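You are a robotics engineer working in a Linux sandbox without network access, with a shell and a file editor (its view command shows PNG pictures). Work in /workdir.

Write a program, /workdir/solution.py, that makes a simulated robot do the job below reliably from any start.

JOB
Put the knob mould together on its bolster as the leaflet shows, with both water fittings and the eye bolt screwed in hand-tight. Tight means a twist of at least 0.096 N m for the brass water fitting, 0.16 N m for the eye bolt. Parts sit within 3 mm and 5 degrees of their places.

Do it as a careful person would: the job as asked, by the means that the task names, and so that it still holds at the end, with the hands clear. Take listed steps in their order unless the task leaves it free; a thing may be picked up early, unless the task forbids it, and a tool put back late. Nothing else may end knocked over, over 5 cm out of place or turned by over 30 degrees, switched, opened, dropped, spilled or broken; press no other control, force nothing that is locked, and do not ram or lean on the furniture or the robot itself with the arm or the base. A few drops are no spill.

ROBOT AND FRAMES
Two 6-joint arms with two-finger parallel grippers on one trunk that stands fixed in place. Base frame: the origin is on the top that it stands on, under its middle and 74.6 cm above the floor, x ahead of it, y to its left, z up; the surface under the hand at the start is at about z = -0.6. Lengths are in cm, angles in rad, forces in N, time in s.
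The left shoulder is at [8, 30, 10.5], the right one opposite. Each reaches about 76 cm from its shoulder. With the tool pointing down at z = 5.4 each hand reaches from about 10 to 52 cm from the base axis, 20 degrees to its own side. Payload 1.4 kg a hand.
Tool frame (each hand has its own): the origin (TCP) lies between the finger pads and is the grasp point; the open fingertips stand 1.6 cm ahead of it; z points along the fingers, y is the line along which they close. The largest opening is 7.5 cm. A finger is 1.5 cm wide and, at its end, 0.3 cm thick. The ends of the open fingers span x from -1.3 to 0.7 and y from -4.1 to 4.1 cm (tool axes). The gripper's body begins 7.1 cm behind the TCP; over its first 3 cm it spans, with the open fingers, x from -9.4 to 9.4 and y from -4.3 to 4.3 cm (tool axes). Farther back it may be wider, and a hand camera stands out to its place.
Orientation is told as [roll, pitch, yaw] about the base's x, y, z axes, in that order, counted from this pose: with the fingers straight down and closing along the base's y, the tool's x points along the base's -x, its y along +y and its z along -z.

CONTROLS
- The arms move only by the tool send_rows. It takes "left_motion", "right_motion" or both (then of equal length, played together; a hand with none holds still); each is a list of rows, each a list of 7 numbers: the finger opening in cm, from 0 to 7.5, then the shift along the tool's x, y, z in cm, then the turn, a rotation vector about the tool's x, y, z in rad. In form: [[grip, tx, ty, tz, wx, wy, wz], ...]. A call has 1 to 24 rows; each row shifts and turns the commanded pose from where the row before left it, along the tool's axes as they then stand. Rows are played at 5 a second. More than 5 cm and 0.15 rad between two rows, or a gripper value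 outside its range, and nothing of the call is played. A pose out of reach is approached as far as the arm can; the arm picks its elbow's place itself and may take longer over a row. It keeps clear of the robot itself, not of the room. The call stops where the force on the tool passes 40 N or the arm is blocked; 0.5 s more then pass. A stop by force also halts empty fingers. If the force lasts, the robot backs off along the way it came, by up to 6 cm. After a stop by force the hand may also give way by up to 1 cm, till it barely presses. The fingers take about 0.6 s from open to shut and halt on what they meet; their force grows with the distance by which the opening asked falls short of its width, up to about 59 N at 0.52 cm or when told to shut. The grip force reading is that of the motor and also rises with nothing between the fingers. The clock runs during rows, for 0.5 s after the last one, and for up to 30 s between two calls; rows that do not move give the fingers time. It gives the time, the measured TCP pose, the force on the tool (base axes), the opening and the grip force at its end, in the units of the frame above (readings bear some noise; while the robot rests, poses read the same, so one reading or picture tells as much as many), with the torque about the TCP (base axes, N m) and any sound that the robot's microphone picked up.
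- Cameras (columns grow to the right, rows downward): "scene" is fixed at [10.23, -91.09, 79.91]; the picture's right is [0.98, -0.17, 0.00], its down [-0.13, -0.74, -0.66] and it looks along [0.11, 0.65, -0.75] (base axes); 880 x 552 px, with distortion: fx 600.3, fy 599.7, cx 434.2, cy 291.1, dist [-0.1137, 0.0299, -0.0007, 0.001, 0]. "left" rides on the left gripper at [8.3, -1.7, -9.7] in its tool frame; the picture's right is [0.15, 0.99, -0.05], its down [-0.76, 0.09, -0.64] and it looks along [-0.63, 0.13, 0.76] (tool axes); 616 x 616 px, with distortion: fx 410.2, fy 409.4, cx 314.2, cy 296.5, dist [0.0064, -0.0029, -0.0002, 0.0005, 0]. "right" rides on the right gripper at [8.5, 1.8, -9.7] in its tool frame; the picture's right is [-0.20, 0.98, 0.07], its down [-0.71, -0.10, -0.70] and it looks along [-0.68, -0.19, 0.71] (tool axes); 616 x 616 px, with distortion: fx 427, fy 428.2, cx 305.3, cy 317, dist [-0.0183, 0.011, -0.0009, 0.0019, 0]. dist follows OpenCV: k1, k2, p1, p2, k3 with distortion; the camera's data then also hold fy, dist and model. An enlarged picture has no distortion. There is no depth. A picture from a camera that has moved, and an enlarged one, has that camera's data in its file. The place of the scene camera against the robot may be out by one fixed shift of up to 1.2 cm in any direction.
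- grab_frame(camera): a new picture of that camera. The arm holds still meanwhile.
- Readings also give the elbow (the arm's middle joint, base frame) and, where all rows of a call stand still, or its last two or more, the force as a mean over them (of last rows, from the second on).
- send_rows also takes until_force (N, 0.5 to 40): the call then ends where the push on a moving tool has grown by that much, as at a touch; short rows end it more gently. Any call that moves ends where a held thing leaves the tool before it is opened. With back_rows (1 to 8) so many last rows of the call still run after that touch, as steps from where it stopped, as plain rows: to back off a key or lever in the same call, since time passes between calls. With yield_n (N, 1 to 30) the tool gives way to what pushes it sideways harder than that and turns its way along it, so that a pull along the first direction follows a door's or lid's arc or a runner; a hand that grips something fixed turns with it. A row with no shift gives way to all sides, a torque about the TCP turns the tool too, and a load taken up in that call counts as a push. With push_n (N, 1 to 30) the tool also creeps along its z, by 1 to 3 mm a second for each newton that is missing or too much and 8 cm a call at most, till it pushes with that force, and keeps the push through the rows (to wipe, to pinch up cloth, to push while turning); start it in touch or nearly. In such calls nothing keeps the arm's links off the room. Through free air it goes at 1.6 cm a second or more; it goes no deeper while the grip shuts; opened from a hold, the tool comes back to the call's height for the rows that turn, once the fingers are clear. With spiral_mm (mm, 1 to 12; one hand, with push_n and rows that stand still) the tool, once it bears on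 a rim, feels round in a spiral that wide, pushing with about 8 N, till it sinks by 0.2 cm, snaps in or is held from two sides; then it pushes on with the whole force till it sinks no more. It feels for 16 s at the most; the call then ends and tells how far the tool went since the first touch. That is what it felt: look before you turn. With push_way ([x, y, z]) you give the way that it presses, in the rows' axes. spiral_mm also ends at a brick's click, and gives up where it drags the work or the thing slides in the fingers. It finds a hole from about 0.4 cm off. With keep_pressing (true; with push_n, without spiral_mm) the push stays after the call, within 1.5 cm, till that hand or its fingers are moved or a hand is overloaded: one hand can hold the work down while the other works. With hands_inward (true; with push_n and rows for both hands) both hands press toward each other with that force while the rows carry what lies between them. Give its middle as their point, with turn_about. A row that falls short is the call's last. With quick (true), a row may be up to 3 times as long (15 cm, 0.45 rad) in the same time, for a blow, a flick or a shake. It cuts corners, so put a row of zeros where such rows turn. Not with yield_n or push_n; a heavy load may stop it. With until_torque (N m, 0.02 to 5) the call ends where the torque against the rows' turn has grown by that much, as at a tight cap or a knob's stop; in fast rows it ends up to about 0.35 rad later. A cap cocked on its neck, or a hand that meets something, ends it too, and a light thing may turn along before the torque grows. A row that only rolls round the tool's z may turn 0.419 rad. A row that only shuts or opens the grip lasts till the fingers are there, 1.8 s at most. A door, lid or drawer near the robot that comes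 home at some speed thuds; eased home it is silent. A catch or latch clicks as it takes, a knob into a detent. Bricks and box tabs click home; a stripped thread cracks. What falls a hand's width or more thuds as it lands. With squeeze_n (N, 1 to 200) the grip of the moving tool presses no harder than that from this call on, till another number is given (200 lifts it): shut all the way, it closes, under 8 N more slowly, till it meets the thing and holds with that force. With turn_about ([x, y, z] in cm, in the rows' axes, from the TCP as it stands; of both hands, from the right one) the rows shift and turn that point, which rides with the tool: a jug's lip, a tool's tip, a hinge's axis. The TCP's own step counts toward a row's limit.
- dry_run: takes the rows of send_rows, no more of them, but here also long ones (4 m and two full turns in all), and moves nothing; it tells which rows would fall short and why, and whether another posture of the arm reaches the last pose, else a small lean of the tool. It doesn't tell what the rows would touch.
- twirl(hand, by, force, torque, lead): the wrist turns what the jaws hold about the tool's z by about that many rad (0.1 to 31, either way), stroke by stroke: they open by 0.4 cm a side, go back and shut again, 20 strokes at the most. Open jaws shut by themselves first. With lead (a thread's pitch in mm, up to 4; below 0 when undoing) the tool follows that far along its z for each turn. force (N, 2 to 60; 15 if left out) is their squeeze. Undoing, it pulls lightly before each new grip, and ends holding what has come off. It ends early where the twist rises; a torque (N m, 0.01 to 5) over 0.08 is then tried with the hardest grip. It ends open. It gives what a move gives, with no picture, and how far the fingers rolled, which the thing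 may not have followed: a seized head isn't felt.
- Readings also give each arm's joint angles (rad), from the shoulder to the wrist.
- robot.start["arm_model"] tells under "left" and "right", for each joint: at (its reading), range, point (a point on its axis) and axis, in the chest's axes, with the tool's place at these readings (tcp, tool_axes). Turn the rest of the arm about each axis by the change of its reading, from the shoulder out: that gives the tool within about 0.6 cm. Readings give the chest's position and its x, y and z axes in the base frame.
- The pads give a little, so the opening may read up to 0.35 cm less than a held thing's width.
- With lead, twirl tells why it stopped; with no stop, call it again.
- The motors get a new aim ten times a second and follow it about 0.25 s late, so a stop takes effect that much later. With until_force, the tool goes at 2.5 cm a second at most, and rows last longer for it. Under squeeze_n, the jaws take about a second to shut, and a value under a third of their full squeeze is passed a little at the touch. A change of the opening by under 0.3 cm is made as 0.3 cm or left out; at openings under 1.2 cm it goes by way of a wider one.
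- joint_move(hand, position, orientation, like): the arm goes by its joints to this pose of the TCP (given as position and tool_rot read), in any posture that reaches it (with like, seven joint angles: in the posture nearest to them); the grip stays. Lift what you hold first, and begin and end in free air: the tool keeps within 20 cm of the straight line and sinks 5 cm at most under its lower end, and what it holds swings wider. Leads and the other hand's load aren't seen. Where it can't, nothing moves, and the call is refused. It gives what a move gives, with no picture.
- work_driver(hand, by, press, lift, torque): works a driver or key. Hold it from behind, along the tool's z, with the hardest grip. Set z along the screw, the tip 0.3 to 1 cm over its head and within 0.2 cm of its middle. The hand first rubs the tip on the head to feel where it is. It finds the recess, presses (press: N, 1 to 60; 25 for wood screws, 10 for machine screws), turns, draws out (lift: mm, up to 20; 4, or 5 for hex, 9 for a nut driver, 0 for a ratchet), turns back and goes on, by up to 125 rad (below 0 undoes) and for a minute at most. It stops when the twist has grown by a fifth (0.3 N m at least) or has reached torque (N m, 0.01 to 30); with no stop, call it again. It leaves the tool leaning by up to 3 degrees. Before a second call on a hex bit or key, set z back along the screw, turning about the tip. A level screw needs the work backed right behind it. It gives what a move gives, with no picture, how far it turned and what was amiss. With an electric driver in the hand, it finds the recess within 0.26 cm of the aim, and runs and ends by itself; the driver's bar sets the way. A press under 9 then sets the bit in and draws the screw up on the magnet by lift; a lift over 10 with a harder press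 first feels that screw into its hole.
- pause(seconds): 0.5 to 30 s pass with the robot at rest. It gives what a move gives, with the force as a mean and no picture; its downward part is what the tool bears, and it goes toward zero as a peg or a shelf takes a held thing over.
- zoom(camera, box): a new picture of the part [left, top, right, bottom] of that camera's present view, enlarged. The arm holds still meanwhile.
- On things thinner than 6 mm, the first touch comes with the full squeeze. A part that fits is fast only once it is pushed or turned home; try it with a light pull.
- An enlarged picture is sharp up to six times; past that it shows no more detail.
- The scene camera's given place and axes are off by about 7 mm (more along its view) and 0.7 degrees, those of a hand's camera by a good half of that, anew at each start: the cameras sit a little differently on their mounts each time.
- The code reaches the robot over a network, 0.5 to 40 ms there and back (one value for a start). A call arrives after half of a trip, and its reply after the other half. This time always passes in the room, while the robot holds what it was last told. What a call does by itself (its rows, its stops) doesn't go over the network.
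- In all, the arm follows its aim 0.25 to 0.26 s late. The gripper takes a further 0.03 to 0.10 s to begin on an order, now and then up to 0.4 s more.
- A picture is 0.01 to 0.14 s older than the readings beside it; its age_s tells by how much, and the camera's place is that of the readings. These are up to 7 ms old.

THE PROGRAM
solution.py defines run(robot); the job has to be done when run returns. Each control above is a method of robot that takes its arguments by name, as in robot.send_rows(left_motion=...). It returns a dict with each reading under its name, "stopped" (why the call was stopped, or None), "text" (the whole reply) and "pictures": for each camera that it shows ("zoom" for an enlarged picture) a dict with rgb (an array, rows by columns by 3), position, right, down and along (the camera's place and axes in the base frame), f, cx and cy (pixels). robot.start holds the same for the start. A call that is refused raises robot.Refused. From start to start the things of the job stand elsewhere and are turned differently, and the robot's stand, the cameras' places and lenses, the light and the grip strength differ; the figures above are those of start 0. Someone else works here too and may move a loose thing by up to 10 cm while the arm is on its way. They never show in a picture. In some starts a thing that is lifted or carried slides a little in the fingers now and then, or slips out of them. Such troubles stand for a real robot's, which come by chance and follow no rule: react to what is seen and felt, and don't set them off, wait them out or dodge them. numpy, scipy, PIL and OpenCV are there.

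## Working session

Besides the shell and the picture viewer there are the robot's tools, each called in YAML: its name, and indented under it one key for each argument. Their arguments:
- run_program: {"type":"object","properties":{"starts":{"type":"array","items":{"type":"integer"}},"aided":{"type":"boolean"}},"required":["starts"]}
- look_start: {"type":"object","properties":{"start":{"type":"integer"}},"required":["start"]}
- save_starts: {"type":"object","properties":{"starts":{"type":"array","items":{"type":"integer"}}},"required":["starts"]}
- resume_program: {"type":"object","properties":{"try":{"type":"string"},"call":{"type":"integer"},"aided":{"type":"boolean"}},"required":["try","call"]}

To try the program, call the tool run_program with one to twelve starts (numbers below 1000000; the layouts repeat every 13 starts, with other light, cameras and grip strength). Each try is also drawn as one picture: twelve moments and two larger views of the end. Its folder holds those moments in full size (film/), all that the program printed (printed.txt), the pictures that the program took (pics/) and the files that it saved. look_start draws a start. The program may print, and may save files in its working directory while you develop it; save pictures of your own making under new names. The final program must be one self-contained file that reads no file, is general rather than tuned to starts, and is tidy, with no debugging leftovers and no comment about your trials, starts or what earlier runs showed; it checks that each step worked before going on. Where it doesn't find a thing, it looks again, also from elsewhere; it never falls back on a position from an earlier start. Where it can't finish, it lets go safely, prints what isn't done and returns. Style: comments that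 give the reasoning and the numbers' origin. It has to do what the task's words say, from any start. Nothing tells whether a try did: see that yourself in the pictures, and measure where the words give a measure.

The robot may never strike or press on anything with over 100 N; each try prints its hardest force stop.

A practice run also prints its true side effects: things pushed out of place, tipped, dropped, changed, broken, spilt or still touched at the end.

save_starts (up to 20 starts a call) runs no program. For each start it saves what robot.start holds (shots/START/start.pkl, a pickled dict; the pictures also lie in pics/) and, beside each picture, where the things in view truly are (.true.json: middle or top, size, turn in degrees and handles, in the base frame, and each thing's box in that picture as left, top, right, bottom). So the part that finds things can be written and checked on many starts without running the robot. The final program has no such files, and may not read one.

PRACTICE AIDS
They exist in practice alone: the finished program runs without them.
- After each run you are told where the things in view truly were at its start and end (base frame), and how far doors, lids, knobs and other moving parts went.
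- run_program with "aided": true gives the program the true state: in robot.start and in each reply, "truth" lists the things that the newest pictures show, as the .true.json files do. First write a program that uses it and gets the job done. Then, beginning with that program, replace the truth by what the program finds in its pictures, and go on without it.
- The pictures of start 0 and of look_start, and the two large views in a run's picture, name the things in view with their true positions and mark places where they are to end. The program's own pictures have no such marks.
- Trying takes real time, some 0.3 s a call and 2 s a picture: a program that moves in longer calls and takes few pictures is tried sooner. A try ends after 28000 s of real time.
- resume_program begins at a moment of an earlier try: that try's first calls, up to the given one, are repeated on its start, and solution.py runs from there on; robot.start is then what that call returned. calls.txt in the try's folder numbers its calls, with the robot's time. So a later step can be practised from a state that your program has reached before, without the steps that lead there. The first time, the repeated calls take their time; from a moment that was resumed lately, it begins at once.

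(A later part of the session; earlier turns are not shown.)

```bash
cd /workdir; cat src/60_bench.py
```

```text
# ------------------------------------------------------------------------------------- bench

# Places to look from: radius and bearing about the arm's foot, height, and the hand's turn from
# looking outward.  Turned aside, the camera sees what lies close to the arm's foot.
LOOKOUTS = [(23, -1.4, 16, 1.4), (23, -1.0, 16, 1.4), (25, -1.1, 15.5, 0), (25, -0.55, 15.5, 0),
            (25, 0, 15.5, 0), (25, 0.55, 15.5, 0), (25, 1.1, 15.5, 0), (33, 0.7, 14, 0)]

# Poses over the bolster (x, y, z, turn, lean), spread so that every joint's error shows.
GAUGE_POSES = [(0, -2, 11, 0, 0), (0, 2, 5, 0, 0), (2, 0, 9, 1.4, 0), (0, 0, 5, 1.2, 0.2), (-2, 0, 9, -1.3, 0),
               (-1, -3, 6, -0.6, 0.25), (-5, -5.2, 4, 0, 0), (5, -5.2, 4, 0, 0), (0, -6, 11, 0, 0)]

REACH = 48                          # the hand gets down to the table this far from the arm's foot
MAP = 121                           # cells along a side of the table's map, 1 cm each
SURE = 0.3                          # a thing that is there shows 0.4 to 0.8 of its edges; chance gives 0.2


def hand_at(point, yaw, lean=0.0):
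    """The tool pointing down at that point; lean swings the fingertips away from the camera."""
    return at(*point, yaw) @ pose(turn=(0, -lean, 0)) @ DOWN


def guesses_near(thing, guess):
    """The ways round in which a nearly symmetric thing could be taken to stand like that."""
    return [guess, guess @ at(yaw=thing.period / 2)] if thing.period > ROUND * DEG else [guess]


class Bench:
    """What is known of the things on the bench, and the looking that it comes from."""

    def __init__(self, arm):
        self.arm, self.kin = arm, arm.kin
        self.views, self.holders = [], []
        self.parts = make_kit(1.0)[0]
        self.cells = square(MAP, 1.0) + (*self.kin.foot, 0)     # a map of the table about the arm
        self.mat = np.zeros(MAP * MAP, bool)                    # where the bare mat was seen
        self.covered = np.zeros(MAP * MAP, bool)                # where something unknown was seen
        self.strangers = np.zeros((0, 3))                       # points on those unknown things

    # ---- gauging the arm

    def view_from(self, frame):
        with suppress(Trouble):     # where the hand falls short, the picture from there serves as well
            self.arm.swing(self.arm.within_reach(frame))
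        return self.arm.look()

    def look_from(self, lookouts):
        return [self.view_from(hand_at(self.kin.polar(radius, bearing, z), bearing + turn))
                for radius, bearing, z, turn in lookouts]

    def survey(self):
        bearing = self.kin.bearing(self.arm.tool[:3, 3])
        self.arm.swing(hand_at(self.kin.polar(25, bearing, 15), bearing))
        self.views = self.look_from(LOOKOUTS)
        self.calibrate()
        self.parts, self.holders = make_kit(self.scale)
        self.cells[:, 2] = self.table
        self.find_parts()

    def spot_bolster(self, view):
        shape = bolster_shape()
        guesses = outline_matches(view, shape, 3.0, np.arange(-180, 180, 5) * DEG, 4)
        return best(fit([view], shape, guess, [1.5, 1.5, 2, 0.08, 0.08, 0.1], 0.8) for guess in guesses)

    def calibrate(self):
        arm = self.arm
        rough, share, _ = best(self.spot_bolster(view) for view in self.views)
        if share < 0.35:
            raise Trouble("the bolster was not found")
        gauges = []
        for x, y, z, turn, lean in GAUGE_POSES:
            point = carry(at(*rough[:3, 3], yaw_of(rough)), (x, y, z))
            target = hand_at(point, self.kin.bearing(point) + turn, lean)
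            if self.kin.reaches(target):
                gauges.append(self.view_from(target))
        self.views += gauges
        self.find_mount()
        self.bolster, self.scale, sightings = rough, 1.0, []
        for view in gauges:
            view.eye = self.kin.forward(view.joints) @ arm.mount
            seen = inv(view.eye) @ self.bolster
            seen[:3, 3] /= self.scale
            found = fit([view], bolster_shape(), view.eye @ seen, [1, 1, 1, 0.05, 0.05, 0.05], 0.6)
            if found[1] < 0.45:
                found = best([found, self.spot_bolster(view)])
            if found[1] > 0.35:
                sightings.append((view.joints, inv(view.eye) @ found[0]))
                self.adjust(sightings)
        if len(sightings) < 5:
            raise Trouble("the bolster was not seen well enough to gauge the arm by it")
        for view in self.views:
            view.eye = self.kin.forward(view.joints) @ arm.mount
        self.table = self.bolster[2, 3] - BOLSTER_HEIGHT * self.scale
        self.mould = Thing("bolster", bolster_shape(), self.scale, 360)      # its shape grows with each part
        self.mould.seen_at(self.bolster)

    def find_mount(self):
        """Finds where the camera truly sits on the hand: in the mean of many pictures only the
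        fingers stay sharp."""
        arm = self.arm
        arm.lens.image, arm.lens.eye = np.mean([view.image for view in self.views], axis=0), arm.told_mount
        guesses = [at(*shift) for shift in np.vstack([np.zeros(3), 0.5 * np.eye(3), -0.5 * np.eye(3)])]
        shift, share, _ = best(fit([arm.lens], finger_outline(WIDE), guess, [0.5] * 3 + [0.003] * 3, 0.8)
                               for guess in guesses)
        if share > 0.4:
            arm.mount = inv(shift) @ arm.told_mount
        for view in self.views:
            view.hand = arm.hand()

    def adjust(self, sightings):
        """Finds the arm's errors, the kit's size and the bolster's pose that explain all sightings."""
        usual = np.r_[0, 0.02, np.zeros(11), -0.02]      # the arm sags at the shoulder, its foot leans back
        spread = np.r_[0.004, 0.03, [0.05] * 4, [0.1] * 3, [0.006] * 3, 0.01, 0.008]
        noise = np.r_[[0.06] * 3, [0.004] * 3]      # mostly the joints' play

        def misfit(values):
            self.bolster, self.scale, self.kin.errors = at(*values[:4]), values[4], usual + values[5:] * spread
            misses = [values[5:], [(self.scale - 1) / 0.05]]
            for joints, seen in sightings:
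                seen = seen.copy()
                seen[:3, 3] *= self.scale           # a larger bolster looks the same from farther off
                misses.append(gap(self.bolster, self.kin.forward(joints) @ self.arm.mount @ seen) / noise)
            return np.concatenate(misses)

        first = np.r_[self.bolster[:3, 3], yaw_of(self.bolster), self.scale, (self.kin.errors - usual) / spread]
        misfit(least_squares(misfit, first, method="lm", xtol=1e-5).x)

    # ---- what stands where

    def things(self, but=None):
        """Everything whose place is known; mounted parts count as the mould."""
        loose = [part for part in self.parts if not part.done]
        return [thing for thing in [self.mould] + self.holders + loose if not thing.lost and thing is not but]

    def screens(self, but=None):
        """What may hide a thing, set a little low so that it does not hide what stands on it."""
        return [(thing.shape, raised(thing.pose, -0.12)) for thing in self.things(but)]

    def obstacles(self, but=None):
        return np.vstack([carry(thing.pose, thing.shape.edges[::2, :3]) for thing in self.things(but)] + [self.strangers])

    def chart(self, views):
        """Brings the map up to date.  What covers the mat and is not known, as the crates and the
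        leaflet, is taken to be 8 cm high and to overhang by 1 cm, as the near crates do."""
        seen, bare = np.zeros((2, MAP * MAP), bool)
        for view in views:
            shown = view.shows(self.cells, self.screens()) & (norm(self.cells - view.eye[:3, 3]) < 50)
            seen |= shown
            bare |= shown & view.on_mat(self.cells)
        self.mat = np.where(seen, bare, self.mat)
        self.covered = np.where(seen, ~bare, self.covered)
        solid = cv2.erode(self.covered.reshape(MAP, MAP).astype(np.uint8), np.ones((3, 3)))     # not the mat's stains
        rim = self.cells[(cv2.dilate(solid, np.ones((5, 5))) > solid).ravel()]
        self.strangers = np.vstack([rim + (0, 0, z) for z in (2, 5, 8)])

    def clearest(self, views, thing, frame, count):
        """The few views that show the most of a thing that stands there."""
        points = carry(frame, thing.middle) + (0, 0, 0.3 * thing.height) + square(4, 0.6 * thing.radius)
        screens = self.screens(thing)
        merit = [view.shows(points, screens).mean() ** 2 * view.pixels_per_cm(frame[:3, 3]) for view in views]
        return [views[i] for i in np.argsort(merit)[::-1][:count] if merit[i] > max(2, 0.5 * max(merit))]

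    def ground(self, points, but=None):
        """The height of the level top under each point: the table's, or that of a large block."""
        heights = np.full(len(points), self.table)
        for thing in self.things(but):
            local = carry(inv(thing.pose), points)[:, :2]
            for corners in thing.shape.corners:
                low, high = corners.min(0), corners.max(0)
                if high[0] - low[0] > 8:
                    over = ((local > low[:2]) & (local < high[:2])).all(1)
                    heights[over] = np.maximum(heights[over], thing.pose[2, 3] + high[2])
        return heights

    def scan(self, thing, views, about, within):
        """The likeliest poses of a thing within so many cm of a point, on the mat or on a block."""
        slop = thing.radius / 10
        side = 12 * 1.4 * slop
        tiles = square(int(2 * within / side) + 2, side)
        bare, found = self.cells[self.mat], []
        for tile in tiles[norm(tiles) < within + side / 2] + (*about[:2], self.table):
            shifts = square(12, side / 12)
            heights = self.ground(tile + shifts, thing)
            for height in np.unique(heights):
                # The parts' pictures on the leaflet have no mat around them.
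                if heights.max() == self.table and (norm(bare - tile) < side + 1).sum() < 0.3 * (side + 1) ** 2:
                    continue
                chosen, level = self.clearest(views, thing, at(*tile[:2], height), 2), shifts[heights == height]
                for rest in thing.rests[:None if thing.fallen else 1] if chosen else ():
                    for yaw in np.arange(0, (thing.period if abs(rest[2, 2]) > 0.9 else 2 * PI) - 0.15, 0.2):
                        frame = at(*tile[:2], height, yaw) @ rest
                        scores = np.mean([view.likeness(thing.shape.seen_from(carry(inv(frame), view.eye[:3, 3])),
                                                        frame, level, slop) for view in chosen], axis=0)
                        found.append((scores.max(), at(*level[scores.argmax()]) @ frame))
        poses, middles = [], np.zeros((0, 3))
        for _, frame in sorted(found, key=lambda match: -match[0])[:300]:
            middle = carry(frame, thing.middle)
            if (norm(middles - middle) < thing.radius).sum() < 2 + 3 * thing.fallen and self.vacant(thing, frame):
                poses.append(frame)
                middles = np.vstack([middles, middle])
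        return poses[:10 + 10 * thing.fallen]

    def vacant(self, thing, frame):
        middle = carry(frame, [thing.middle])
        return all(other.shape.distance(carry(inv(other.pose), middle)) > 0.3 for other in self.things(thing))

    def recognise(self, thing, views, guess):
        """The pose near a guess at which these views show the thing, and how plainly."""
        chosen, screens = self.clearest(views, thing, guess, 3), self.screens(thing)

        def judge(what):
            fits = [best(track(view, what.shape, start, square(11, 0.16), thing.spread(), screens)
                         for start in guesses_near(what, guess)) for view in chosen]
            return best(fits)[0], np.mean([found[1] for found in fits])

        if not chosen:
            return guess, 0.0
        frame, share = judge(thing)
        if isinstance(thing, Holder) and share > SURE:      # any block looks like a holder, but for what stands in it
            thing.seen_at(frame)
            first = thing.parts[0]
            share = min(share, max((self.recognise(first, views, slot)[1] for slot in self.slots(first)), default=0))
        return frame, 0.0 if thing.twin and judge(thing.twin)[1] > share else share

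    def search(self, thing, views, guesses):
        """Seeks a thing near these poses.  Tells whether it was found."""
        was = thing.pose
        frame, share = max((self.recognise(thing, views, guess) for guess in guesses),
                           key=lambda found: found[1], default=(None, 0))
        thing.pose, thing.lost = was, True
        if share > SURE:
            thing.seen_at(frame)
        return share > SURE

    def slots(self, part):
        """The poses in which a part may stand in its holder."""
        taken = np.array([other.pose[:2, 3] for other in self.things(part)])
        poses = [holder.pose @ at(*slot[:2], part.stands) for holder in self.holders
                 if part in holder.parts for slot in holder.slots]
        return [frame for frame in poses if norm(taken - frame[:2, 3]).min() > 1.5]

    def find_parts(self):
        """The large things first, as a corner of one may pass for a small one."""
        self.chart(self.views)
        loose = [part for part in self.parts if not part.stands]
        for thing in sorted(self.holders + loose, key=lambda one: -one.radius):
            if not self.search(thing, self.views, self.scan(thing, self.views, self.kin.foot, REACH)):
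                self.locate(thing)
        for holder in self.holders:
            for part in holder.parts:
                if not self.search(part, self.views, self.slots(part)):
                    self.locate(part)
        self.covered[:] = False
        self.chart(self.views)

    def locate(self, thing):
        """Looks for a thing anew: first about where it last was, then all over the bench."""
        kin = self.kin
        farther = [(radius + 5, bearing + 0.2, z - 2, turn) for radius, bearing, z, turn in LOOKOUTS]
        rounds = [(LOOKOUTS, kin.foot, REACH), (farther, kin.foot, REACH)]
        if thing.pose is not None:
            last = thing.pose[:3, 3]
            radius, bearing = np.clip(kin.radius(last), 20, 33), kin.bearing(last)
            ahead = [(radius - 2, bearing + aside, 14, 0) for aside in (-0.25, 0, 0.25)]
            across = [(radius + 2, bearing - 0.1 * way, 13, 1.3 * way) for way in (-1, 1)]
            rounds.insert(0, (ahead + across, last, 16))
        self.arm.rise(max(0, self.table + 12 - self.arm.aimed[2, 3]), 1.5)
        for lookouts, about, within in rounds:
            views = self.look_from(lookouts)
            guesses = self.slots(thing) + self.scan(thing, views, about, within)
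            if thing.fallen:
                guesses += [raised(self.mould.pose @ at(*thing.seat), z) for z in np.arange(0, thing.depth, 0.6)]
            if self.search(thing, views, guesses):
                self.chart(views)
                return
        raise Lost(f"the {thing.name} was not found")

    # ---- looking closely

    def refind(self, part):
        """Looks closely at a part that stands about where it was.  Tells whether it is there."""
        view, screens = self.arm.look(carry(part.pose, part.middle), part.radius + 1.5), self.screens(part)
        frame, share, _ = best(track(view, part.shape, guess, square(15, 0.14), part.spread(), screens)
                               for guess in guesses_near(part, part.pose))
        rival = part.twin and best(fit([view], part.twin.shape, guess, [0.1] * 3 + part.spread()[3:], 0.2, screens)
                                   for guess in guesses_near(part.twin, frame))[1]
        if share < max(SURE, rival or 0):
            return False
        part.seen_at(frame)
        return True

    def refind_mould(self):
        """Measures the mould from where the hand is, so that the arm's last errors cancel."""
        frame, share, _ = track(self.arm.look(), self.mould.shape, self.mould.pose, square(9, 0.2),
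                                [0.3, 0.3, 0.3, 0.01, 0.01, 0.02], self.screens(self.mould))
        if share < 0.8 * SURE:
            raise Trouble("the bolster is not where it was")
        self.mould.pose = frame

    def proud(self, part):
        """How far a part is above its seat; endless if it is not over it."""
        miss = (inv(self.mould.pose) @ part.pose)[:3, 3] - part.seat
        return miss[2] if norm(miss[:2]) < 1 and tilt_of(part.pose) < 0.3 else np.inf

    def started(self, part):
        return self.proud(part) < part.depth - part.bite

    def gauge_in_seat(self, part):
        """Measures how deep and which way round a part stands in its seat.  Tells whether it is there."""
        was = inv(self.mould.pose) @ part.pose
        self.refind_mould()
        guess = self.mould.pose @ at(*part.seat[:2], was[2, 3], yaw_of(was))
        view = self.arm.look(carry(guess, part.middle), part.radius + 1.5)
        shifts = np.arange(-part.depth, part.depth, 0.1)[:, None] * (0, 0, 1)
        turns = (0, -0.3, 0.3) if part.twist else (0,)      # the fingers may have slipped round it
        for play in (0.02, 0.15):       # the less it may be off to the side, the surer is its height
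            spread = [play, play, 0.3, play / 5, play / 5, 0.2]
            frame, share, _ = best(track(view, part.shape, guess @ at(yaw=turn), shifts, spread, self.screens(part))
                                   for turn in turns)
            if share > 1.3 * SURE:
                break
        if share > SURE:
            part.pose = frame
        return share > SURE

    def take_in(self, part):
        """Counts a seated part to the mould."""
        seated = inv(self.mould.pose) @ part.pose
        self.mould.shape.add(part.shape, at(*part.seat, yaw_of(seated)))
        part.done = True
```

```bash
cd /workdir; head -c 29000 src/70_job.py
```

```text
# --------------------------------------------------------------------------------------- job
# The arm is a spring: upright, it presses with 6 to 9 N for each cm by which the command leads
# the tool.  Sideways it is six times softer, so the chamfers guide a part the last millimetre.

# Where to try a hole next, from where the camera sees it.  The chamfers catch 0.17 cm or more.
PECKS = [(0, 0), (0, 0), (0, 0.15), (0, -0.15), (0.15, 0), (-0.15, 0)]

PITCH = 0.1                         # of the threads
FULL = 200                          # a squeeze_n that leaves the gripper its whole force
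HOPELESS = 100                      # the cost of a pose in which the hand's body touches something


def aslant(tool):
    """Whether the hand leans so far that it can only start a part, and has to take it anew then."""
    return tilt_of(tool @ DOWN) > 0.45


class Job:
    def __init__(self, robot):
        self.arm = Arm(robot)
        self.kin = self.arm.kin
        self.bench = Bench(self.arm)
        self.load = None            # the part in the fingers
        self.held = None            # its pose in the tool's frame
        self.pull = 27.0            # N on a part that sticks; the pads slide at 25 to 40 N

    # ---- getting about

    def travel(self, target):
        """Up, over everything that stands on the way, and down to the target."""
        arm, kin, table = self.arm, self.kin, self.bench.table
        ends = [arm.aimed, target]
        radii = [kin.radius(end[:3, 3]) for end in ends]
        bearings = [kin.bearing(end[:3, 3]) for end in ends]
        # The leaflet and the crates stand farther out than 32 cm; within 18 the hand has no room to turn.
        inner = np.clip(radii, 18, 32) if norm(gap(*ends) * (1, 1, 0, 9, 9, 9)) > 4 else radii
        corners = [(radii[0], bearings[0]), (inner[0], bearings[0]), (inner[1], bearings[1]), (radii[1], bearings[1])]
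        route = np.array([kin.polar(*spot, 0)[:2] for a, b in zip(corners, corners[1:]) for spot in np.linspace(a, b, 25)])
        lowest = np.array([[0.7, 0, TIP], [-0.6, 0, TIP]])
        if self.load:
            lowest = np.vstack([lowest, carry(self.held, self.load.corners)])
        hang = max((-lowest @ end[2, :3]).max() for end in ends)
        points = self.bench.obstacles(self.load)
        aside = norm(points[:, None, :2] - route).min(1) - max(4.5, norm(lowest[:, :2]).max()) - 1
        # Beside the route things may stand higher, as the hand widens upward at 45 degrees for 6 cm.
        tops = (points[:, 2] - np.clip(aside, 0, 6))[aside < 10]
        level = tops.max(initial=table + 4.5) + 1.2 + hang
        if any(aslant(end) for end in ends):
            level = max(level, table + 11.5)
        stops = []
        for (radius, bearing), end in zip(corners, np.repeat(ends, 2, axis=0)):
            end[:3, 3] = kin.polar(radius, bearing, max(level, end[2, 3]))
            stops.append(arm.within_reach(end))
        stops.append(arm.within_reach(target))
        for stop in stops:
            if norm(gap(arm.aimed, stop)) > 0.01:
                arm.swing(stop)

    def cost(self, frame, fingers, obstacles):
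        """How awkward it is to have the hand there: for the wrist's turn, and for want of room."""
        joints = self.kin.inverse(frame)
        if self.kin.slack(joints) < 0.05 or not self.kin.reaches(raised(frame, 2.5)):
            return np.inf
        near = obstacles[norm(obstacles - frame[:3, 3]) < 20]
        local, corners = carry(inv(frame), near), carry(frame, np.vstack(BULK.corners))
        body = min(BULK.distance(local), (corners[:, 2] - self.bench.ground(corners, self.load)).min())
        room = min(body, fingers.distance(local[near[:, 2] > frame[2, 3] - TIP]))
        return 0.3 * joints[5] ** 2 + 3 * max(0, 1.5 - room) ** 2 + HOPELESS * (body < 0.3)

    def seat_for(self, part, held, width):
        """The cost and the pose on the bolster of the best way round to put in a part held so."""
        obstacles, fingers = self.bench.obstacles(part), fingers_shape(width + 0.8)
        seats = [at(*part.seat, turn) for turn in part.turns]
        short = (part.depth - 2 * part.bite) * aslant(inv(held))
        costs = [self.cost(raised(self.bench.mould.pose @ seat @ inv(held), short), fingers, obstacles) for seat in seats]
        return min(costs), seats[np.argmin(costs)]

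    def grasp_for(self, part, failed):
        """The best pose of the tool in the part's frame, and the width that the fingers meet.
        It keeps away from the grasps that have failed."""
        obstacles, choices = self.bench.obstacles(part), []
        lying = tilt_of(part.pose) > 0.5
        for yaw, width in part.level_grips() if lying else part.grips:
            fingers = fingers_shape(width + 1.6)
            for lean in np.arange(-PI, PI, 0.05) if lying else np.arange(0, 0.61, 0.1):
                if lying:
                    grasp = hand_at((0, 0, part.waist), yaw, lean) @ at(-0.1, 0, 0.25 - TIP)
                else:
                    grasp = hand_at((0, 0, part.tips + 0.67 * np.sin(lean)), yaw, lean) @ at(z=-TIP)
                if tilt_of(part.pose @ grasp @ DOWN) < 1.1:
                    cost = self.cost(part.pose @ grasp, fingers, obstacles) + (20 if part.twist else 5) * abs(lean)
                    cost += sum(5 * max(0, 1 - norm(gap(grasp, other)[3:])) for other in failed)
                    choices.append((cost, grasp, width))
        least, choice = np.inf, None
        for cost, grasp, width in sorted(choices, key=lambda one: one[0]):
            if cost < least and not self.bench.started(part):
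                cost += min(self.seat_for(part, inv(grasp), width)[0], HOPELESS / 2)
            if cost < least:
                least, choice = cost, (grasp, width)
        if choice is None:
            raise Trouble("it is out of reach")
        return choice

    # ---- picking up

    def take(self, part, failed):
        """Goes to a part, with two more looks on the way down, and grips it."""
        arm, bench = self.arm, self.bench
        for _ in range(4):
            grasp, width = self.grasp_for(part, failed)
            over = carry(part.pose, part.corners)[:, 2].max() + 0.6 + TIP - (part.pose @ grasp)[2, 3]
            arm.grip = WIDE
            self.travel(raised(part.pose @ grasp, over + 2))
            if bench.refind(part):
                arm.grip = min(width + 1.6, WIDE)
                arm.slide(arm.within_reach(raised(part.pose @ grasp, over)), 0.7)
                arm.settle(arm.aimed, 0.25, 2)
                if bench.refind(part):
                    break
            arm.grip = WIDE
            bench.locate(part)
        else:
            raise Trouble("it is not where it was seen")
        arm.slide(raised(part.pose @ grasp, 0.2), 0.6)
        if not (arm.settle(part.pose @ grasp, 0.07) and self.grip(part, width, FULL)):
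            failed.append(grasp)
            raise Trouble("the fingers did not get hold of it")

    def grip(self, part, width, squeeze):
        """Shuts the fingers.  Tells whether they met the width that they should."""
        arm = self.arm
        self.held = inv(arm.tool) @ part.pose
        self.held[1, 3] = 0         # shutting draws it to the middle
        arm.fingers(0, squeeze_n=squeeze)
        if abs(arm.opening + 0.08 - width) < 0.35:      # the pads give a little
            self.load = part
        return self.load is part

    def lift(self):
        """Lifts the load clear of its holder.  A pillar may sit very tight there, and then gives
        way only to a steady pull, by about 2 mm a minute."""
        arm, slid = self.arm, 0.0
        clear = arm.tool[2, 3] + 2.8
        for _ in range(300):
            before = arm.tool[2, 3]
            left, spare = clear + slid - before, self.pull + arm.force[2]
            if left < 0:
                return
            if spare > 3 and gap(arm.tool, arm.aimed)[2] < 5.5:
                arm.rise(min(spare / 10, max(left + 0.6, 1)), 0.5)
            else:
                arm.wait(10)
            rose = arm.tool[2, 3] - before
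            if rose > 0.15 and arm.force[2] < -15 and spare < 12:       # too fast for the pillar: the pads slid
                self.held, slid, self.pull = at(z=rose) @ self.held, slid + rose, max(self.pull - 1.5, 18)
            if slid > 1.5:
                break
        self.let_go()
        raise Trouble("it has not come free yet")

    def regard(self):
        """Measures how the load sits in the fingers, in which it may have slid."""
        arm, part = self.arm, self.load
        view = arm.look(carry(arm.tool @ self.held, part.middle), part.radius + 1.2)
        shifts = square(17, 0.14)[:, [0, 2, 1]] @ arm.tool[:3, :3].T
        tilted = [pose(turn=(0, tilt, 0)) @ self.held for tilt in (-0.15, 0.15, -0.3, 0.3)]
        for guesses in ([self.held], guesses_near(part, self.held) + tilted):
            frame, share, _ = best(track(view, part.shape, arm.tool @ held, shifts, [0.2, 0.2, 0.2, 0.04, 0.04, 0.05])
                                   for held in guesses)
            if share > 1.5 * SURE:
                break
        if share < SURE:
            raise Trouble("it is not seen in the fingers")
        self.held = inv(arm.tool) @ frame
        self.follow()

    def follow(self):
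        if self.arm.opening < 0.3:
            raise Trouble("it slipped out of the fingers")
        self.load.pose = self.arm.tool @ self.held

    # ---- putting in

    def lower(self, target, most):
        """Lowers the load upright towards that pose, till the command leads it by most() cm."""
        arm = self.arm
        slack = gap(arm.aimed, arm.tool)[2]         # what its weight and the friction take
        for _ in range(50):
            self.follow()
            level = raised(target, self.load.pose[2, 3] - target[2, 3]) @ inv(self.held)
            lead = gap(level, arm.aimed)
            push = -lead[2] - min(slack, 0.2)
            if push > most() or arm.force[2] > 31:
                return
            step = 0.2 if most() < 1 else 0.4
            lead = np.clip(lead + 0.5 * gap(arm.tool, level), -MOST_LEAD, MOST_LEAD)
            lead[2] = gap(level, arm.aimed)[2] - step
            arm.slide(nudged(level, lead), 0.2)

    def start(self, part, seat):
        """Brings the load over its seat and lowers it till it has gone in a little."""
        arm, bench = self.arm, self.bench

        def goal(height, x=0.0, y=0.0):
            return bench.mould.pose @ at(x, y, part.depth + height) @ seat @ inv(self.held)

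        self.travel(goal(1.5))
        for number, aside in enumerate(PECKS):
            self.regard()
            bench.refind_mould()
            arm.slide(goal(0.7), 0.5)
            arm.settle(goal(0.5), 0.1)
            self.regard()
            bench.refind_mould()
            arm.settle(goal(0.2, *aside), 0.05)
            most = part.push if part.twist else min(part.push + 0.6 * number, 4)
            self.lower(goal(0, *aside) @ self.held, lambda: most * (part.twist > 0 or not bench.started(part)))
            if bench.started(part):
                return
            arm.slide(goal(0.9), 0.5)
        raise Trouble("it did not go in")

    def push_home(self, part):
        """Pushes with about 15 N at the bottom, and with up to 30 N where a tight fit holds it back."""
        bench = self.bench
        yaw = yaw_of(inv(bench.mould.pose) @ part.pose)
        yaw -= wrap(yaw, part.period) if part.period > 1 else 0
        self.lower(bench.mould.pose @ at(*part.seat, yaw), lambda: 2 if bench.proud(part) < 0.1 else 4.5)

    def screw(self, part):
        """Runs a started thread down stroke by stroke, with a light grip and push."""
        arm, bench = self.arm, self.bench
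        for _ in range(36):         # the threads take up to 5 turns, and a stroke makes 60 to 180 degrees
            if tilt_of(arm.tool @ DOWN) < 0.06:
                stroke = max(arm.roll_room(1) - 0.1, 0)
                if arm.roll(stroke, PITCH, until_torque=0.08, squeeze_n=15) and self.tighten(part):
                    return
            self.release(2 * part.girth + 1.2)
            arm.roll(-part.period * np.floor(arm.roll_room(-1) / part.period))
            if not bench.gauge_in_seat(part):
                raise Trouble("it left its thread")
            back = wrap(yaw_of(part.pose) - yaw_of(arm.tool), part.period)
            back -= part.period * (back > arm.roll_room(-1))
            target = hand_at(carry(part.pose, (0, 0, part.tips + TIP)), yaw_of(arm.tool) + back)
            if abs(back) > 0.1:
                arm.roll(-back)
            if not (arm.settle(target, 0.1, 4) and self.grip(part, part.grips[0][1], 15)):
                raise Trouble("the fingers did not get hold of it again")
            arm.rise(-0.3)
        raise Trouble("it did not get tight")

    def tighten(self, part):
        """Turns on in small steps with the full grip.  Tells whether the thread got tight."""
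        arm, readings = self.arm, []
        arm.fingers(0, squeeze_n=FULL)
        room = arm.roll_room(1)
        while room > 0.02:
            step = 0.035 if max(readings, default=0) < 2 * part.twist else 0.015
            arm.roll(step)
            room -= step
            readings.append(arm.torque[2])
            # The reading holds up to 0.1 N m of the wrist's own friction, hence the wide margin.
            if len(readings) > 1 and min(readings[-2:]) > 1.7 * part.twist + 0.1:
                return True
            if len(readings) > 3 and np.mean(readings[-3:]) < 0.07:
                break
        return False

    # ---- letting go

    def release(self, opening):
        """Takes the push off the load, which now stands by itself, and opens."""
        arm = self.arm
        self.follow()
        self.load = None
        arm.slide(arm.tool, 0.7)
        arm.fingers(opening)

    def let_go(self):
        arm, part = self.arm, self.load
        self.release(arm.opening + 0.9)
        arm.rise(carry(part.pose, part.corners)[:, 2].max() + 1 + TIP - arm.tool[2, 3])
        arm.fingers(WIDE)

    def set_down(self):
        """Puts the load on a free spot of the mat, as upright as can be, and lengthwise across the
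        arm: so it can be taken from either end."""
        bench, part = self.bench, self.load
        obstacles, fingers = bench.obstacles(part), fingers_shape(WIDE)
        taken = np.vstack([obstacles, bench.cells[~bench.mat]])[:, :2]
        spots = [self.kin.polar(radius, bearing, bench.table) for radius in range(18, 38, 2)
                 for bearing in np.arange(-1.6, 1.4, 0.08)]
        spot = max(spots, key=lambda one: norm(taken - one[:2]).min())
        poses = [at(*spot, self.kin.bearing(spot) + turn) @ rest for turn in (PI / 2, -PI / 2) for rest in self.rests()]
        target = min(poses, key=lambda one: self.cost(one @ inv(self.held), fingers, obstacles) + 20 * tilt_of(one))
        self.travel(raised(target, 1.5) @ inv(self.held))
        self.lower(target, lambda: 0.7)
        self.let_go()

    def rests(self):
        """The ways in which the load stays put on the mat, with the fingers closing level."""
        part = self.load
        lying = [part.rests[1] @ at(yaw=turn - yaw_of(inv(self.held))) for turn in (PI / 2, -PI / 2) if part.waist]
        return lying if part.stands else lying + part.rests[:1]

    def back_off(self, part):
        """After trouble: keeps hold of a load that would fall, else gets the hand clear."""
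        arm = self.arm
        if self.load and arm.opening > 0.3:
            self.follow()
            if self.bench.started(part):
                self.let_go()
            return
        if self.load:
            part.pose, self.load = arm.tool @ self.held, None
            part.lost = part.fallen = True
        arm.fingers(max(arm.opening + 0.9, 2 * part.girth + 1))
        arm.rise(max(0, self.bench.table + 11 - arm.aimed[2, 3]))
        arm.fingers(WIDE)

    # ---- one step of the leaflet

    def mount(self, part):
        """Goes on from wherever the part is, till the camera shows it seated."""
        bench, failed = self.bench, []
        for _ in range(10):
            try:
                if part.lost:
                    bench.locate(part)
                if not self.load:
                    self.take(part, failed)
                if not bench.started(part):
                    self.lift()
                    self.regard()
                    cost, seat = self.seat_for(part, self.held, self.arm.opening)
                    if cost >= HOPELESS:
                        self.set_down()
                        continue
                    self.start(part, seat)
                home = not aslant(self.arm.tool)
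                if home and part.twist:
                    self.screw(part)
                elif home:
                    self.push_home(part)
                self.let_go()
                part.lost = part.fallen = not bench.gauge_in_seat(part)
                if home and not part.lost and bench.proud(part) < 0.2:
                    bench.take_in(part)
                    return
            except Lost:
                raise
            except Trouble as trouble:
                print(f"The {part.name}: {trouble}.")
                self.back_off(part)
        raise Trouble(f"the {part.name} could not be seated")

    def withdraw(self):
        arm = self.arm
        if self.load:
            self.set_down()
        bearing = self.kin.bearing(arm.tool[:3, 3])
        arm.rise(max(0, 13 - arm.aimed[2, 3]), 1.5)
        arm.swing(arm.within_reach(hand_at(self.kin.polar(20, bearing, 16), bearing)))


def run(robot):
    job = Job(robot)
    try:
        job.bench.survey()
        for part in job.bench.parts:
            job.mount(part)
        print("The mould is put together.")
    except (Trouble, robot.Refused) as trouble:
        print(f"Stopped: {trouble}.  Not done:", ", ".join(part.name for part in job.bench.parts if not part.done))
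    try:
        job.withdraw()
    except (Trouble, robot.Refused) as trouble:
        print(f"The hand could not be drawn back: {trouble}.")
```

```bash
cd /workdir; cat src/10_shape.py src/20_parts.py src/40_kin.py
```

```text
# ------------------------------------------------------------------------------------ shapes

class Shape:
    """A rigid thing as the camera sees it: points on its edges, and convex blocks that hide.

    A row of edges holds a point, the edge's direction, the normals of the two faces that meet
    there, whether it is a crease (else it shows only as an outline) and its block's number.
    """

    def __init__(self):
        self.edges = np.zeros((0, 14))
        self.blocks = []            # the face planes of each block
        self.corners = []           # the corner points of each block

    def block(self, points):
        hull = ConvexHull(np.reshape(points, (-1, 3)))
        self.blocks.append(np.unique(hull.equations.round(4), axis=0))
        self.corners.append(hull.points[hull.vertices])
        return self

    def lines(self, start, end, left, right, crease, step=0.25):
        """Adds straight edges to the last block, with a point every step."""
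        crease = np.broadcast_to(crease, np.shape(start)[:-1]).ravel()
        start, end, left, right = (np.broadcast_to(a, np.shape(start)).reshape(-1, 3)
                                   for a in (start, end, left, right))
        count = np.maximum(1, np.round(norm(end - start) / step + 0.013)).astype(int)
        i = np.repeat(np.arange(len(count)), count)
        share = np.concatenate([(np.arange(n) + 0.5) / n for n in count])[:, None]
        rows = np.c_[start[i] + share * (end - start)[i], unit(end - start)[i], left[i], right[i],
                     crease[i], np.full(len(i), len(self.blocks) - 1)]
        self.edges = np.vstack([self.edges, rows])
        return self

    def skin(self, loops, before, after, step=0.25):
        """Adds the edges of a surface spanned over loops; before and after are the normals of
        the faces that lie beyond its first and last loop."""
        loops = np.array(loops, float)
        onward = np.roll(loops, -1, axis=1)
        faces = unit(np.cross(onward[:-1] - loops[:-1], loops[1:] - loops[:-1]))
        ends = [np.broadcast_to(n, loops[:1].shape) for n in (before, after)]
        sides = np.concatenate([ends[0], faces, ends[1]])
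        self.lines(loops, onward, sides[:-1], sides[1:], True, step)
        if len(faces):
            previous = np.roll(faces, 1, axis=1)
            long = norm(loops[1:] - loops[:-1]) > 0.25
            if long.any():
                self.lines(loops[:-1][long], loops[1:][long], faces[long], previous[long],
                           (faces * previous).sum(-1)[long] < np.cos(35 * DEG), step)
        return self

    def solid(self, *loops, step=0.25):
        """A convex block, from its loops from the bottom up."""
        return self.block(loops).skin(loops, (0, 0, -1), (0, 0, 1), step)

    def hole(self, mouth, throat):
        """A chamfered hole in the top of the last block."""
        inward = unit(np.cross((0, 0, 1), np.roll(throat, -1, axis=0) - throat))
        return self.skin([mouth, throat], (0, 0, 1), inward)

    def mark(self, loop):
        """An outline drawn on the top of the last block."""
        return self.skin([loop], (0, 0, 1), (0, 0, 1))

    def turned(self, *profile, sides=32):
        """A convex block of revolution, from its (radius, height) pairs."""
        return self.solid(*(disc(radius, z, sides=sides) for radius, z in profile), step=0.18)

    def add(self, other, frame=np.eye(4), scale=1.0):
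        """Takes in another shape, scaled and then set at that pose."""
        edges = other.edges.copy()
        edges[:, :3] = carry(frame, scale * edges[:, :3])
        edges[:, 3:12] = (edges[:, 3:12].reshape(-1, 3) @ frame[:3, :3].T).reshape(-1, 9)
        edges[:, 13] += len(self.blocks)
        self.edges = np.vstack([self.edges, edges])
        for corners in other.corners:
            self.block(carry(frame, scale * corners))
        return self

    def hides(self, points, eye, own=None, margin=0.0):
        """Which points have a block, grown by margin, between them and the eye."""
        hidden = np.zeros(len(points), bool)
        rays = eye - points
        for number, (planes, corners) in enumerate(zip(self.blocks, self.corners)):
            middle = corners.mean(0)
            near = norm(np.cross(middle - points, unit(rays))) < norm(corners - middle).max() + margin
            near &= ~hidden if own is None else ~hidden & (own != number)
            if near.any():
                outside = points[near] @ planes[:, :3].T + planes[:, 3] - margin
                closing = rays[near] @ planes[:, :3].T
                cross = -outside / np.where(closing == 0, 1e-9, closing)
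                enter = np.where(closing < 0, cross, 0).max(1)
                leave = np.where(closing >= 0, cross, 1).min(1)
                hidden[near] = np.maximum(enter, 0) < np.minimum(leave, 1)
        return hidden

    def distance(self, points):
        """About how far the nearest of these points is from the shape; below 0 inside it."""
        return min((points @ planes[:, :3].T + planes[:, 3]).max(1).min(initial=99) for planes in self.blocks)

    def seen_from(self, eye):
        """Points and directions of the edges that show from there."""
        edges = self.edges
        rays = eye - edges[:, :3]
        left, right = (edges[:, 6:9] * rays).sum(1) > 0, (edges[:, 9:12] * rays).sum(1) > 0
        edges = edges[np.where(edges[:, 12] > 0, left | right, left != right)]
        return edges[~self.hides(edges[:, :3], eye, edges[:, 13], -0.01), :6]


def disc(radius, z, x=0.0, y=0.0, sides=32):
    angle = np.arange(sides) * 2 * PI / sides
    return np.c_[x + radius * np.cos(angle), y + radius * np.sin(angle), np.full(sides, z)]


def oblong(half_x, half_y, z, x=0.0, y=0.0):
    return np.array([[x + i * half_x, y + j * half_y, z] for i, j in ((1, -1), (1, 1), (-1, 1), (-1, -1))])


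def rounded(half_x, half_y, radius, z):
    angle = (np.arange(12) % 3 / 2 + np.arange(12) // 3 - 1) * PI / 2
    corners = np.repeat(oblong(half_x - radius, half_y - radius, z), 3, axis=0)
    return corners + radius * np.c_[np.cos(angle), np.sin(angle), np.zeros(12)]


# ------------------------------------------------------------------------------------- parts
# The measures are taken from the cameras' pictures of the parts.  The whole kit is some percent
# larger or smaller from start to start; Bench.calibrate finds by how much.

BOLSTER_HEIGHT = 3.5
TIP = 1.457                         # the fingertips stand this far ahead of the TCP


def bolster_shape():
    """Origin in the middle of the top, x towards the OUT port, y towards the eye bolt's hole."""
    shape = Shape().solid(rounded(9, 7, 0.4, -BOLSTER_HEIGHT), rounded(9, 7, 0.4, -0.1),
                          rounded(8.9, 6.9, 0.3, 0), step=0.4)
    shape.edges = shape.edges[shape.edges[:, 2] > -0.11]    # the dark foot has no sure outline
    for x in (-2.5, 2.5):
        shape.hole(oblong(1.62, 1.62, 0, x), oblong(1.52, 1.52, -0.1, x))
    for x, y, radius in ((-5.8, 0, 0.81), (5.8, 0, 0.66), (-5, -5.2, 0.515), (5, -5.2, 0.515), (0, 5.2, 0.415)):
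        shape.hole(disc(radius + 0.1, 0, x, y, 24), disc(radius, -0.1, x, y, 24))
    return shape


def holder_shape(half_x, half_y, height):
    return Shape().solid(rounded(half_x, half_y, 0.3, 0), rounded(half_x, half_y, 0.3, height))


def plate_shape():
    shape = Shape().solid(rounded(7.5, 2.75, 0.35, 0), rounded(7.5, 2.75, 0.35, 2.73),
                          rounded(7.43, 2.68, 0.28, 2.8), step=0.4)
    for x, radius in ((-5.8, 0.815), (5.8, 0.66), (0, 0.515)):
        shape.hole(disc(radius + 0.08, 2.8, x, 0, 24), disc(radius, 2.72, x, 0, 24))
    return shape


def core_shape(round_top):
    shape = Shape().solid(oblong(1.35, 1.35, 0), oblong(1.5, 1.5, 0.15), oblong(1.5, 1.5, 2.2), step=0.18)
    if round_top:
        return shape.turned((1.3, 2.2), (1.25, 3.6), (1.1, 3.8), sides=12)
    return shape.solid(oblong(0.75, 1.3, 2.2), oblong(0.75, 1.3, 3.6), oblong(0.6, 1.15, 3.8), step=0.18)


def pillar_shape(radius, length):
    shank = [(radius, z) for z in (0.12, 3.2, 3.29, 3.9, 3.99, 4.6, 4.69, length - 1.0)]      # with its grooves
    return Shape().turned((radius - 0.12, 0), *shank, (radius - 0.223, length))


def fitting_shape():
    shape = Shape().turned((0.42, 0), (0.5, 0.08), (0.5, 0.9)).turned((0.98, 0.9), (0.98, 2.0), sides=6)
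    return shape.turned(*((0.47, z) for z in (2.0, 2.57, 2.77, 3.28)), (0.35, 3.4)).mark(disc(0.29, 3.41))


def eye_bolt_shape():
    shape = Shape().turned((0.3, 0), (0.4, 0.1), (0.4, 1.3)).turned((1.0, 1.3), (1.0, 1.7))
    tube = -np.arange(16) * PI / 8
    section = np.c_[1.4 + 0.4 * np.cos(tube), 0.4 * np.sin(tube), np.zeros(16)]
    loops = [carry(pose((0, 0, 3.5), (0, -angle, 0)), section) for angle in np.linspace(0, 2 * PI, 25)]
    for start, end in zip(loops, loops[1:]):
        faces = unit(np.cross(np.roll(start, -1, axis=0) - start, end - start))
        shape.block([start, end]).lines(start, end, faces, np.roll(faces, 1, axis=0), False)
    return shape


def bush_shape():
    shape = Shape().turned((0.41, 0), (0.5, 0.09), (0.5, 2.7))
    return shape.turned((1.4, 2.7), (1.4, 4.15), (1.25, 4.3)).mark(disc(0.71, 4.3))


def ring_shape():
    return Shape().turned((2.6, 0), (2.6, 1.3), sides=48).hole(disc(1.55, 1.3), disc(1.43, 1.18))


def finger_outline(opening):
    """The fingers' outline as the hand's camera sees it, in the tool's frame."""
    outline = np.array([(-4.67, 0.21, -3.2), (-2.47, 0.05, -0.8), (-0.49, -0.015, 1.405), (0.673, 0, TIP),
                        (0.673, 0.28, TIP), (0.665, 0.77, -1.25), (0.665, 1.58, -3.2)]) + (0, opening / 2, 0)
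    shape = Shape()
    for points in (outline, outline * (1, -1, 1)):
        for start, end, step in zip(points, points[1:], (0.15, 0.15, 0.1, 0.03, 0.1, 0.15)):
            shape.lines(start[None], end[None], (1, 0, 0), (1, 0, 0), True, step)
    return shape


def fingers_shape(opening):
    levels = [[(x, opening / 2 + y, z) for x in (0.7, back) for y in (0, thickness)]
              for back, thickness, z in ((-0.55, 0.3, 1.5), (-2.9, 0.8, -1.25), (-7, 2.7, -5.6))]
    shape = Shape()
    for finger in (np.array(levels), np.array(levels) * (1, -1, 1)):
        shape.block(finger[:2]).block(finger[1:])
    return shape


# The gripper's body and the camera on its bracket, in the tool's frame.  With the fingertips on
# the table, the one touches it at a lean of 36 degrees and the other at 51 degrees.
BODY = Shape().block([oblong(5.2, 6.5, z, -4.2) for z in (-5.4, -14)])
BULK = Shape().add(BODY).block([oblong(half, 2.5, z, half, 1.8) for half, z in ((4.4, -9.3), (5.2, -11.2), (5.2, -14))])


class Thing:
    """Something that is sought on the bench.  It looks the same every period degrees.

    lies: how it may lie after a fall, each as its tilt and its turn about its own axis, in degrees.
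    """

    def __init__(self, name, shape, scale, period, lies=()):
        self.name = name
        self.shape = Shape().add(shape, scale=scale)
        self.period = period * DEG
        corners = np.vstack(self.shape.corners)
        self.corners = corners[ConvexHull(corners).vertices]
        self.height = corners[:, 2].max()
        self.middle = np.array([0, 0, (self.height + corners[:, 2].min()) / 2])
        self.radius = norm(corners - self.middle).max()
        self.girth = norm(corners[:, :2]).max()
        self.rests = []             # its poses on a level top, standing and lying along x
        for frame in [at()] + [at(yaw=PI / 2) @ pose(turn=(tilt * DEG, 0, 0)) @ at(yaw=turn * DEG) for tilt, turn in lies]:
            self.rests.append(at(*-carry(frame, self.middle)[:2], -carry(frame, corners)[:, 2].min()) @ frame)
        self.twin = None            # another thing that it could be taken for
        self.pose = None
        self.lost = True            # it has to be looked for
        self.fallen = False         # it may not be upright any more

    def spread(self):
        """How far its true pose may be from a guess."""
        return [0.5] * 3 + [0.12] * 3 if self.fallen else [0.5, 0.5, 0.25, 0.006, 0.006, 0.12]

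    def seen_at(self, frame):
        self.pose = frame if tilt_of(frame) > 0.07 else at(*frame[:3, 3], yaw_of(frame))
        self.lost = False


class Holder(Thing):
    def __init__(self, name, scale, size, period, slots, parts):
        super().__init__(name, holder_shape(*size), scale, period)
        self.slots = scale * np.array(slots)
        self.parts = parts          # those that stand in it, in any order


class Part(Thing):
    """One part of the mould.  Its origin is the middle of its foot."""

    def __init__(self, name, shape, scale, period, seat, tips, grips,
                 entry=0.0, bite=0.5, push=0.6, twist=0.0, stands=0.0, waist=0.0, lies=()):
        super().__init__(name, shape, scale, period, lies)
        self.seat = scale * np.array(seat)      # its place, in the bolster's frame
        self.tips = scale * tips                # the fingertips' height over its foot, when held
        self.waist = scale * waist              # how far from its foot it is taken when it lies
        self.grips = [(yaw * DEG, scale * width) for yaw, width in grips]
        self.depth = scale * (entry - seat[2])  # how far above its seat it meets the mould
        self.bite = bite                        # sunk in by so much, it stays there by itself
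        self.push = push                        # how far the command may lead it to get it started
        self.twist = twist                      # N m that make it tight, if it has a thread
        self.stands = scale * stands            # its foot's height over the table, in its holder
        self.turns = np.arange(0, 360, ROUND if twist else period) * DEG    # the ways round that fit
        self.done = False

    def level_grips(self):
        """The two grips that close level across it where it lies."""
        x, y = np.cross((0, 0, 1), self.pose[:3, 2]) @ self.pose[:3, :2]
        yaw = np.arctan2(-x, y)
        section = self.shape.edges[np.abs(self.shape.edges[:, 2] - self.waist) < 0.4, :2]
        return [(yaw + turn, np.ptp(section @ (-np.sin(yaw), np.cos(yaw)))) for turn in (0, PI)]


ROUND = 20                          # the steps, in degrees, in which round things are turned


def every(step, width, first=0):
    """Grips all round a part: their yaw in its frame, and the width that the fingers meet."""
    return [(yaw, width) for yaw in range(first, 360, step)]


def make_kit(scale):
    """The parts in the order of the leaflet's steps 2 to 8 (step 1 is the bolster), and the holders."""
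    side, head = (90, 0), (180, 0)
    fittings = [Part(f"{port} water fitting", fitting_shape(), scale, 60, (x, -5.2, -0.85), 1.2, every(60, 1.7),
                     bite=0.17, twist=0.096, stands=0.7, waist=1.45, lies=[side])
                for port, x in (("IN", -5), ("OUT", 5))]
    eye_bolt = Part("eye bolt", eye_bolt_shape(), scale, 180, (0, 5.2, -1.27), 2.2, every(180, 0.8),
                    bite=0.17, twist=0.16, stands=1.85, waist=3.5, lies=[(100, 0)])
    cores = [Part("round core", core_shape(True), scale, 90, (-2.5, 0, -2.2), 2.65, every(30, 2.5, 15),
                  waist=1.75, lies=[side, head]),
             Part("oblong core", core_shape(False), scale, 180, (2.5, 0, -2.2), 2.65,
                  every(180, 2.6) + every(180, 1.5, 90), waist=1.75, lies=[side, (90, 90)])]
    pillars = [Part(f"{kind} pillar", pillar_shape(radius, length), scale, ROUND, (x, 0, -2.15), 2.8,
                    every(ROUND, 2 * radius), stands=0.3, waist=3.6, lies=[side])
               for kind, radius, length, x in (("thick", 0.8, 6.4, -5.8), ("thin", 0.65, 5.7, 5.8))]
    plate = Part("cavity plate", plate_shape(), scale, 360, (0, 0, 0), 1.0, every(180, 5.5), entry=4.25, bite=1.3)
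    # The bush is a press fit from the hole's mouth on.
    bush = Part("sprue bush", bush_shape(), scale, ROUND, (0, 0, 0.1), 3.15, every(ROUND, 2.8),
                entry=2.8, push=2.5, stands=0.4, waist=3.4, lies=[side, head])
    ring = Part("locating ring", ring_shape(), scale, ROUND, (0, 0, 2.8), 0.4, every(ROUND, 5.2), entry=4.4)
    for first, second in (cores, pillars):
        first.twin, second.twin = second, first
    holders = [Holder("square holder", scale, (5.5, 5.5, 1.6), 90, square(2, 6), fittings + pillars),
               Holder("long holder", scale, (5.5, 2.3, 3.1), 180, [(-2.8, 0, 0), (2.8, 0, 0)], [bush, eye_bolt])]
    return fittings + [eye_bolt] + cores + pillars + [plate, bush, ring], holders


# -------------------------------------------------------------------------------- kinematics

JOINTS = [0, 1, 3, 4, 5, 6]         # the third of the seven listed joints is fixed


class Kinematics:
    """The arm as its motors read it, and as it truly stands.

    The two differ by a zero error in each joint, a small shift of the hand and a tilt of the arm's
    foot.  These 6 + 6 + 2 errors are found anew at each start (Bench.calibrate).
    """

    def __init__(self, start):
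        model = start["arm_model"]["right"]
        chest = np.array([0, 0, start["chest position"][2]])
        self.zero = np.array(model["at"])[JOINTS]
        self.limits = np.array(model["range"])[JOINTS]
        self.points = np.array(model["point"])[JOINTS] + chest
        self.axes = unit(np.array(model["axis"])[JOINTS])
        self.tool = pose(np.array(model["tcp"]) + chest,
                         Rotation.from_matrix(np.array(model["tool_axes"]).T).as_rotvec())
        self.foot = self.points[0, :2]
        self.middle = np.array([0.2, 0.1, 1.8, 1.2, PI / 2, 0.0])   # hand down, at half reach
        self.errors = np.zeros(14)

    def forward(self, joints, true=True):
        return self.chain(joints, true)[0]

    def chain(self, joints, true):
        """The tool's pose, and how it moves with each joint."""
        errors = self.errors * true
        frame, axes, points = pose(turn=(*errors[12:], 0)), [], []
        for axis, point, angle in zip(self.axes, self.points, joints + errors[:6] - self.zero):
            axes.append(frame[:3, :3] @ axis)
            points.append(carry(frame, point))
            link = pose(turn=axis * angle)
            link[:3, 3] = point - link[:3, :3] @ point
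            frame = frame @ link
        frame = frame @ self.tool @ from_six(errors[6:12])
        return frame, np.c_[np.cross(axes, frame[:3, 3] - np.array(points)), axes].T

    def radius(self, point):
        return norm(point[:2] - self.foot)

    def bearing(self, point):
        return np.arctan2(point[1] - self.foot[1], point[0] - self.foot[0])

    def polar(self, radius, bearing, z):
        return np.r_[self.foot + radius * np.array([np.cos(bearing), np.sin(bearing)]), z]

    def inverse(self, frame, true=True, near=None):
        """The joints for this tool pose, or None beyond the arm's length."""
        if near is None:
            bearing = self.bearing(frame[:3, 3])
            near = np.r_[bearing, self.middle[1:5], wrap(bearing - yaw_of(frame))]
        joints = np.array(near, float)
        for _ in range(25):
            now, slopes = self.chain(joints, true)
            miss = gap(now, frame)
            if np.abs(miss).max() < 1e-4:
                return joints
            step = np.linalg.lstsq(slopes, miss, rcond=1e-6)[0]
            joints += step * min(1, 0.4 / np.abs(step).max())
        return None

    def slack(self, joints):
        """How far the joints are from the nearest end of a range, or the hand (in dm) from the
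        column that the arm stands on."""
        if joints is None:
            return -1.0
        # By the robot's dry runs, it keeps the camera and the hand's sides 7.4 cm off that column's axis.
        points = carry(self.forward(joints, False), [(9, 1.8, -11), (0, 5.3, -7.5), (0, -5.3, -7.5)])
        room = np.hypot(norm(points[:, :2] - self.foot), np.maximum(points[:, 2] - 12.6, 0)).min() - 7.4
        return min((joints - self.limits[:, 0]).min(), (self.limits[:, 1] - joints).min(), room / 10)

    def reaches(self, frame, slack=0.03):
        return self.slack(self.inverse(frame)) > slack
```

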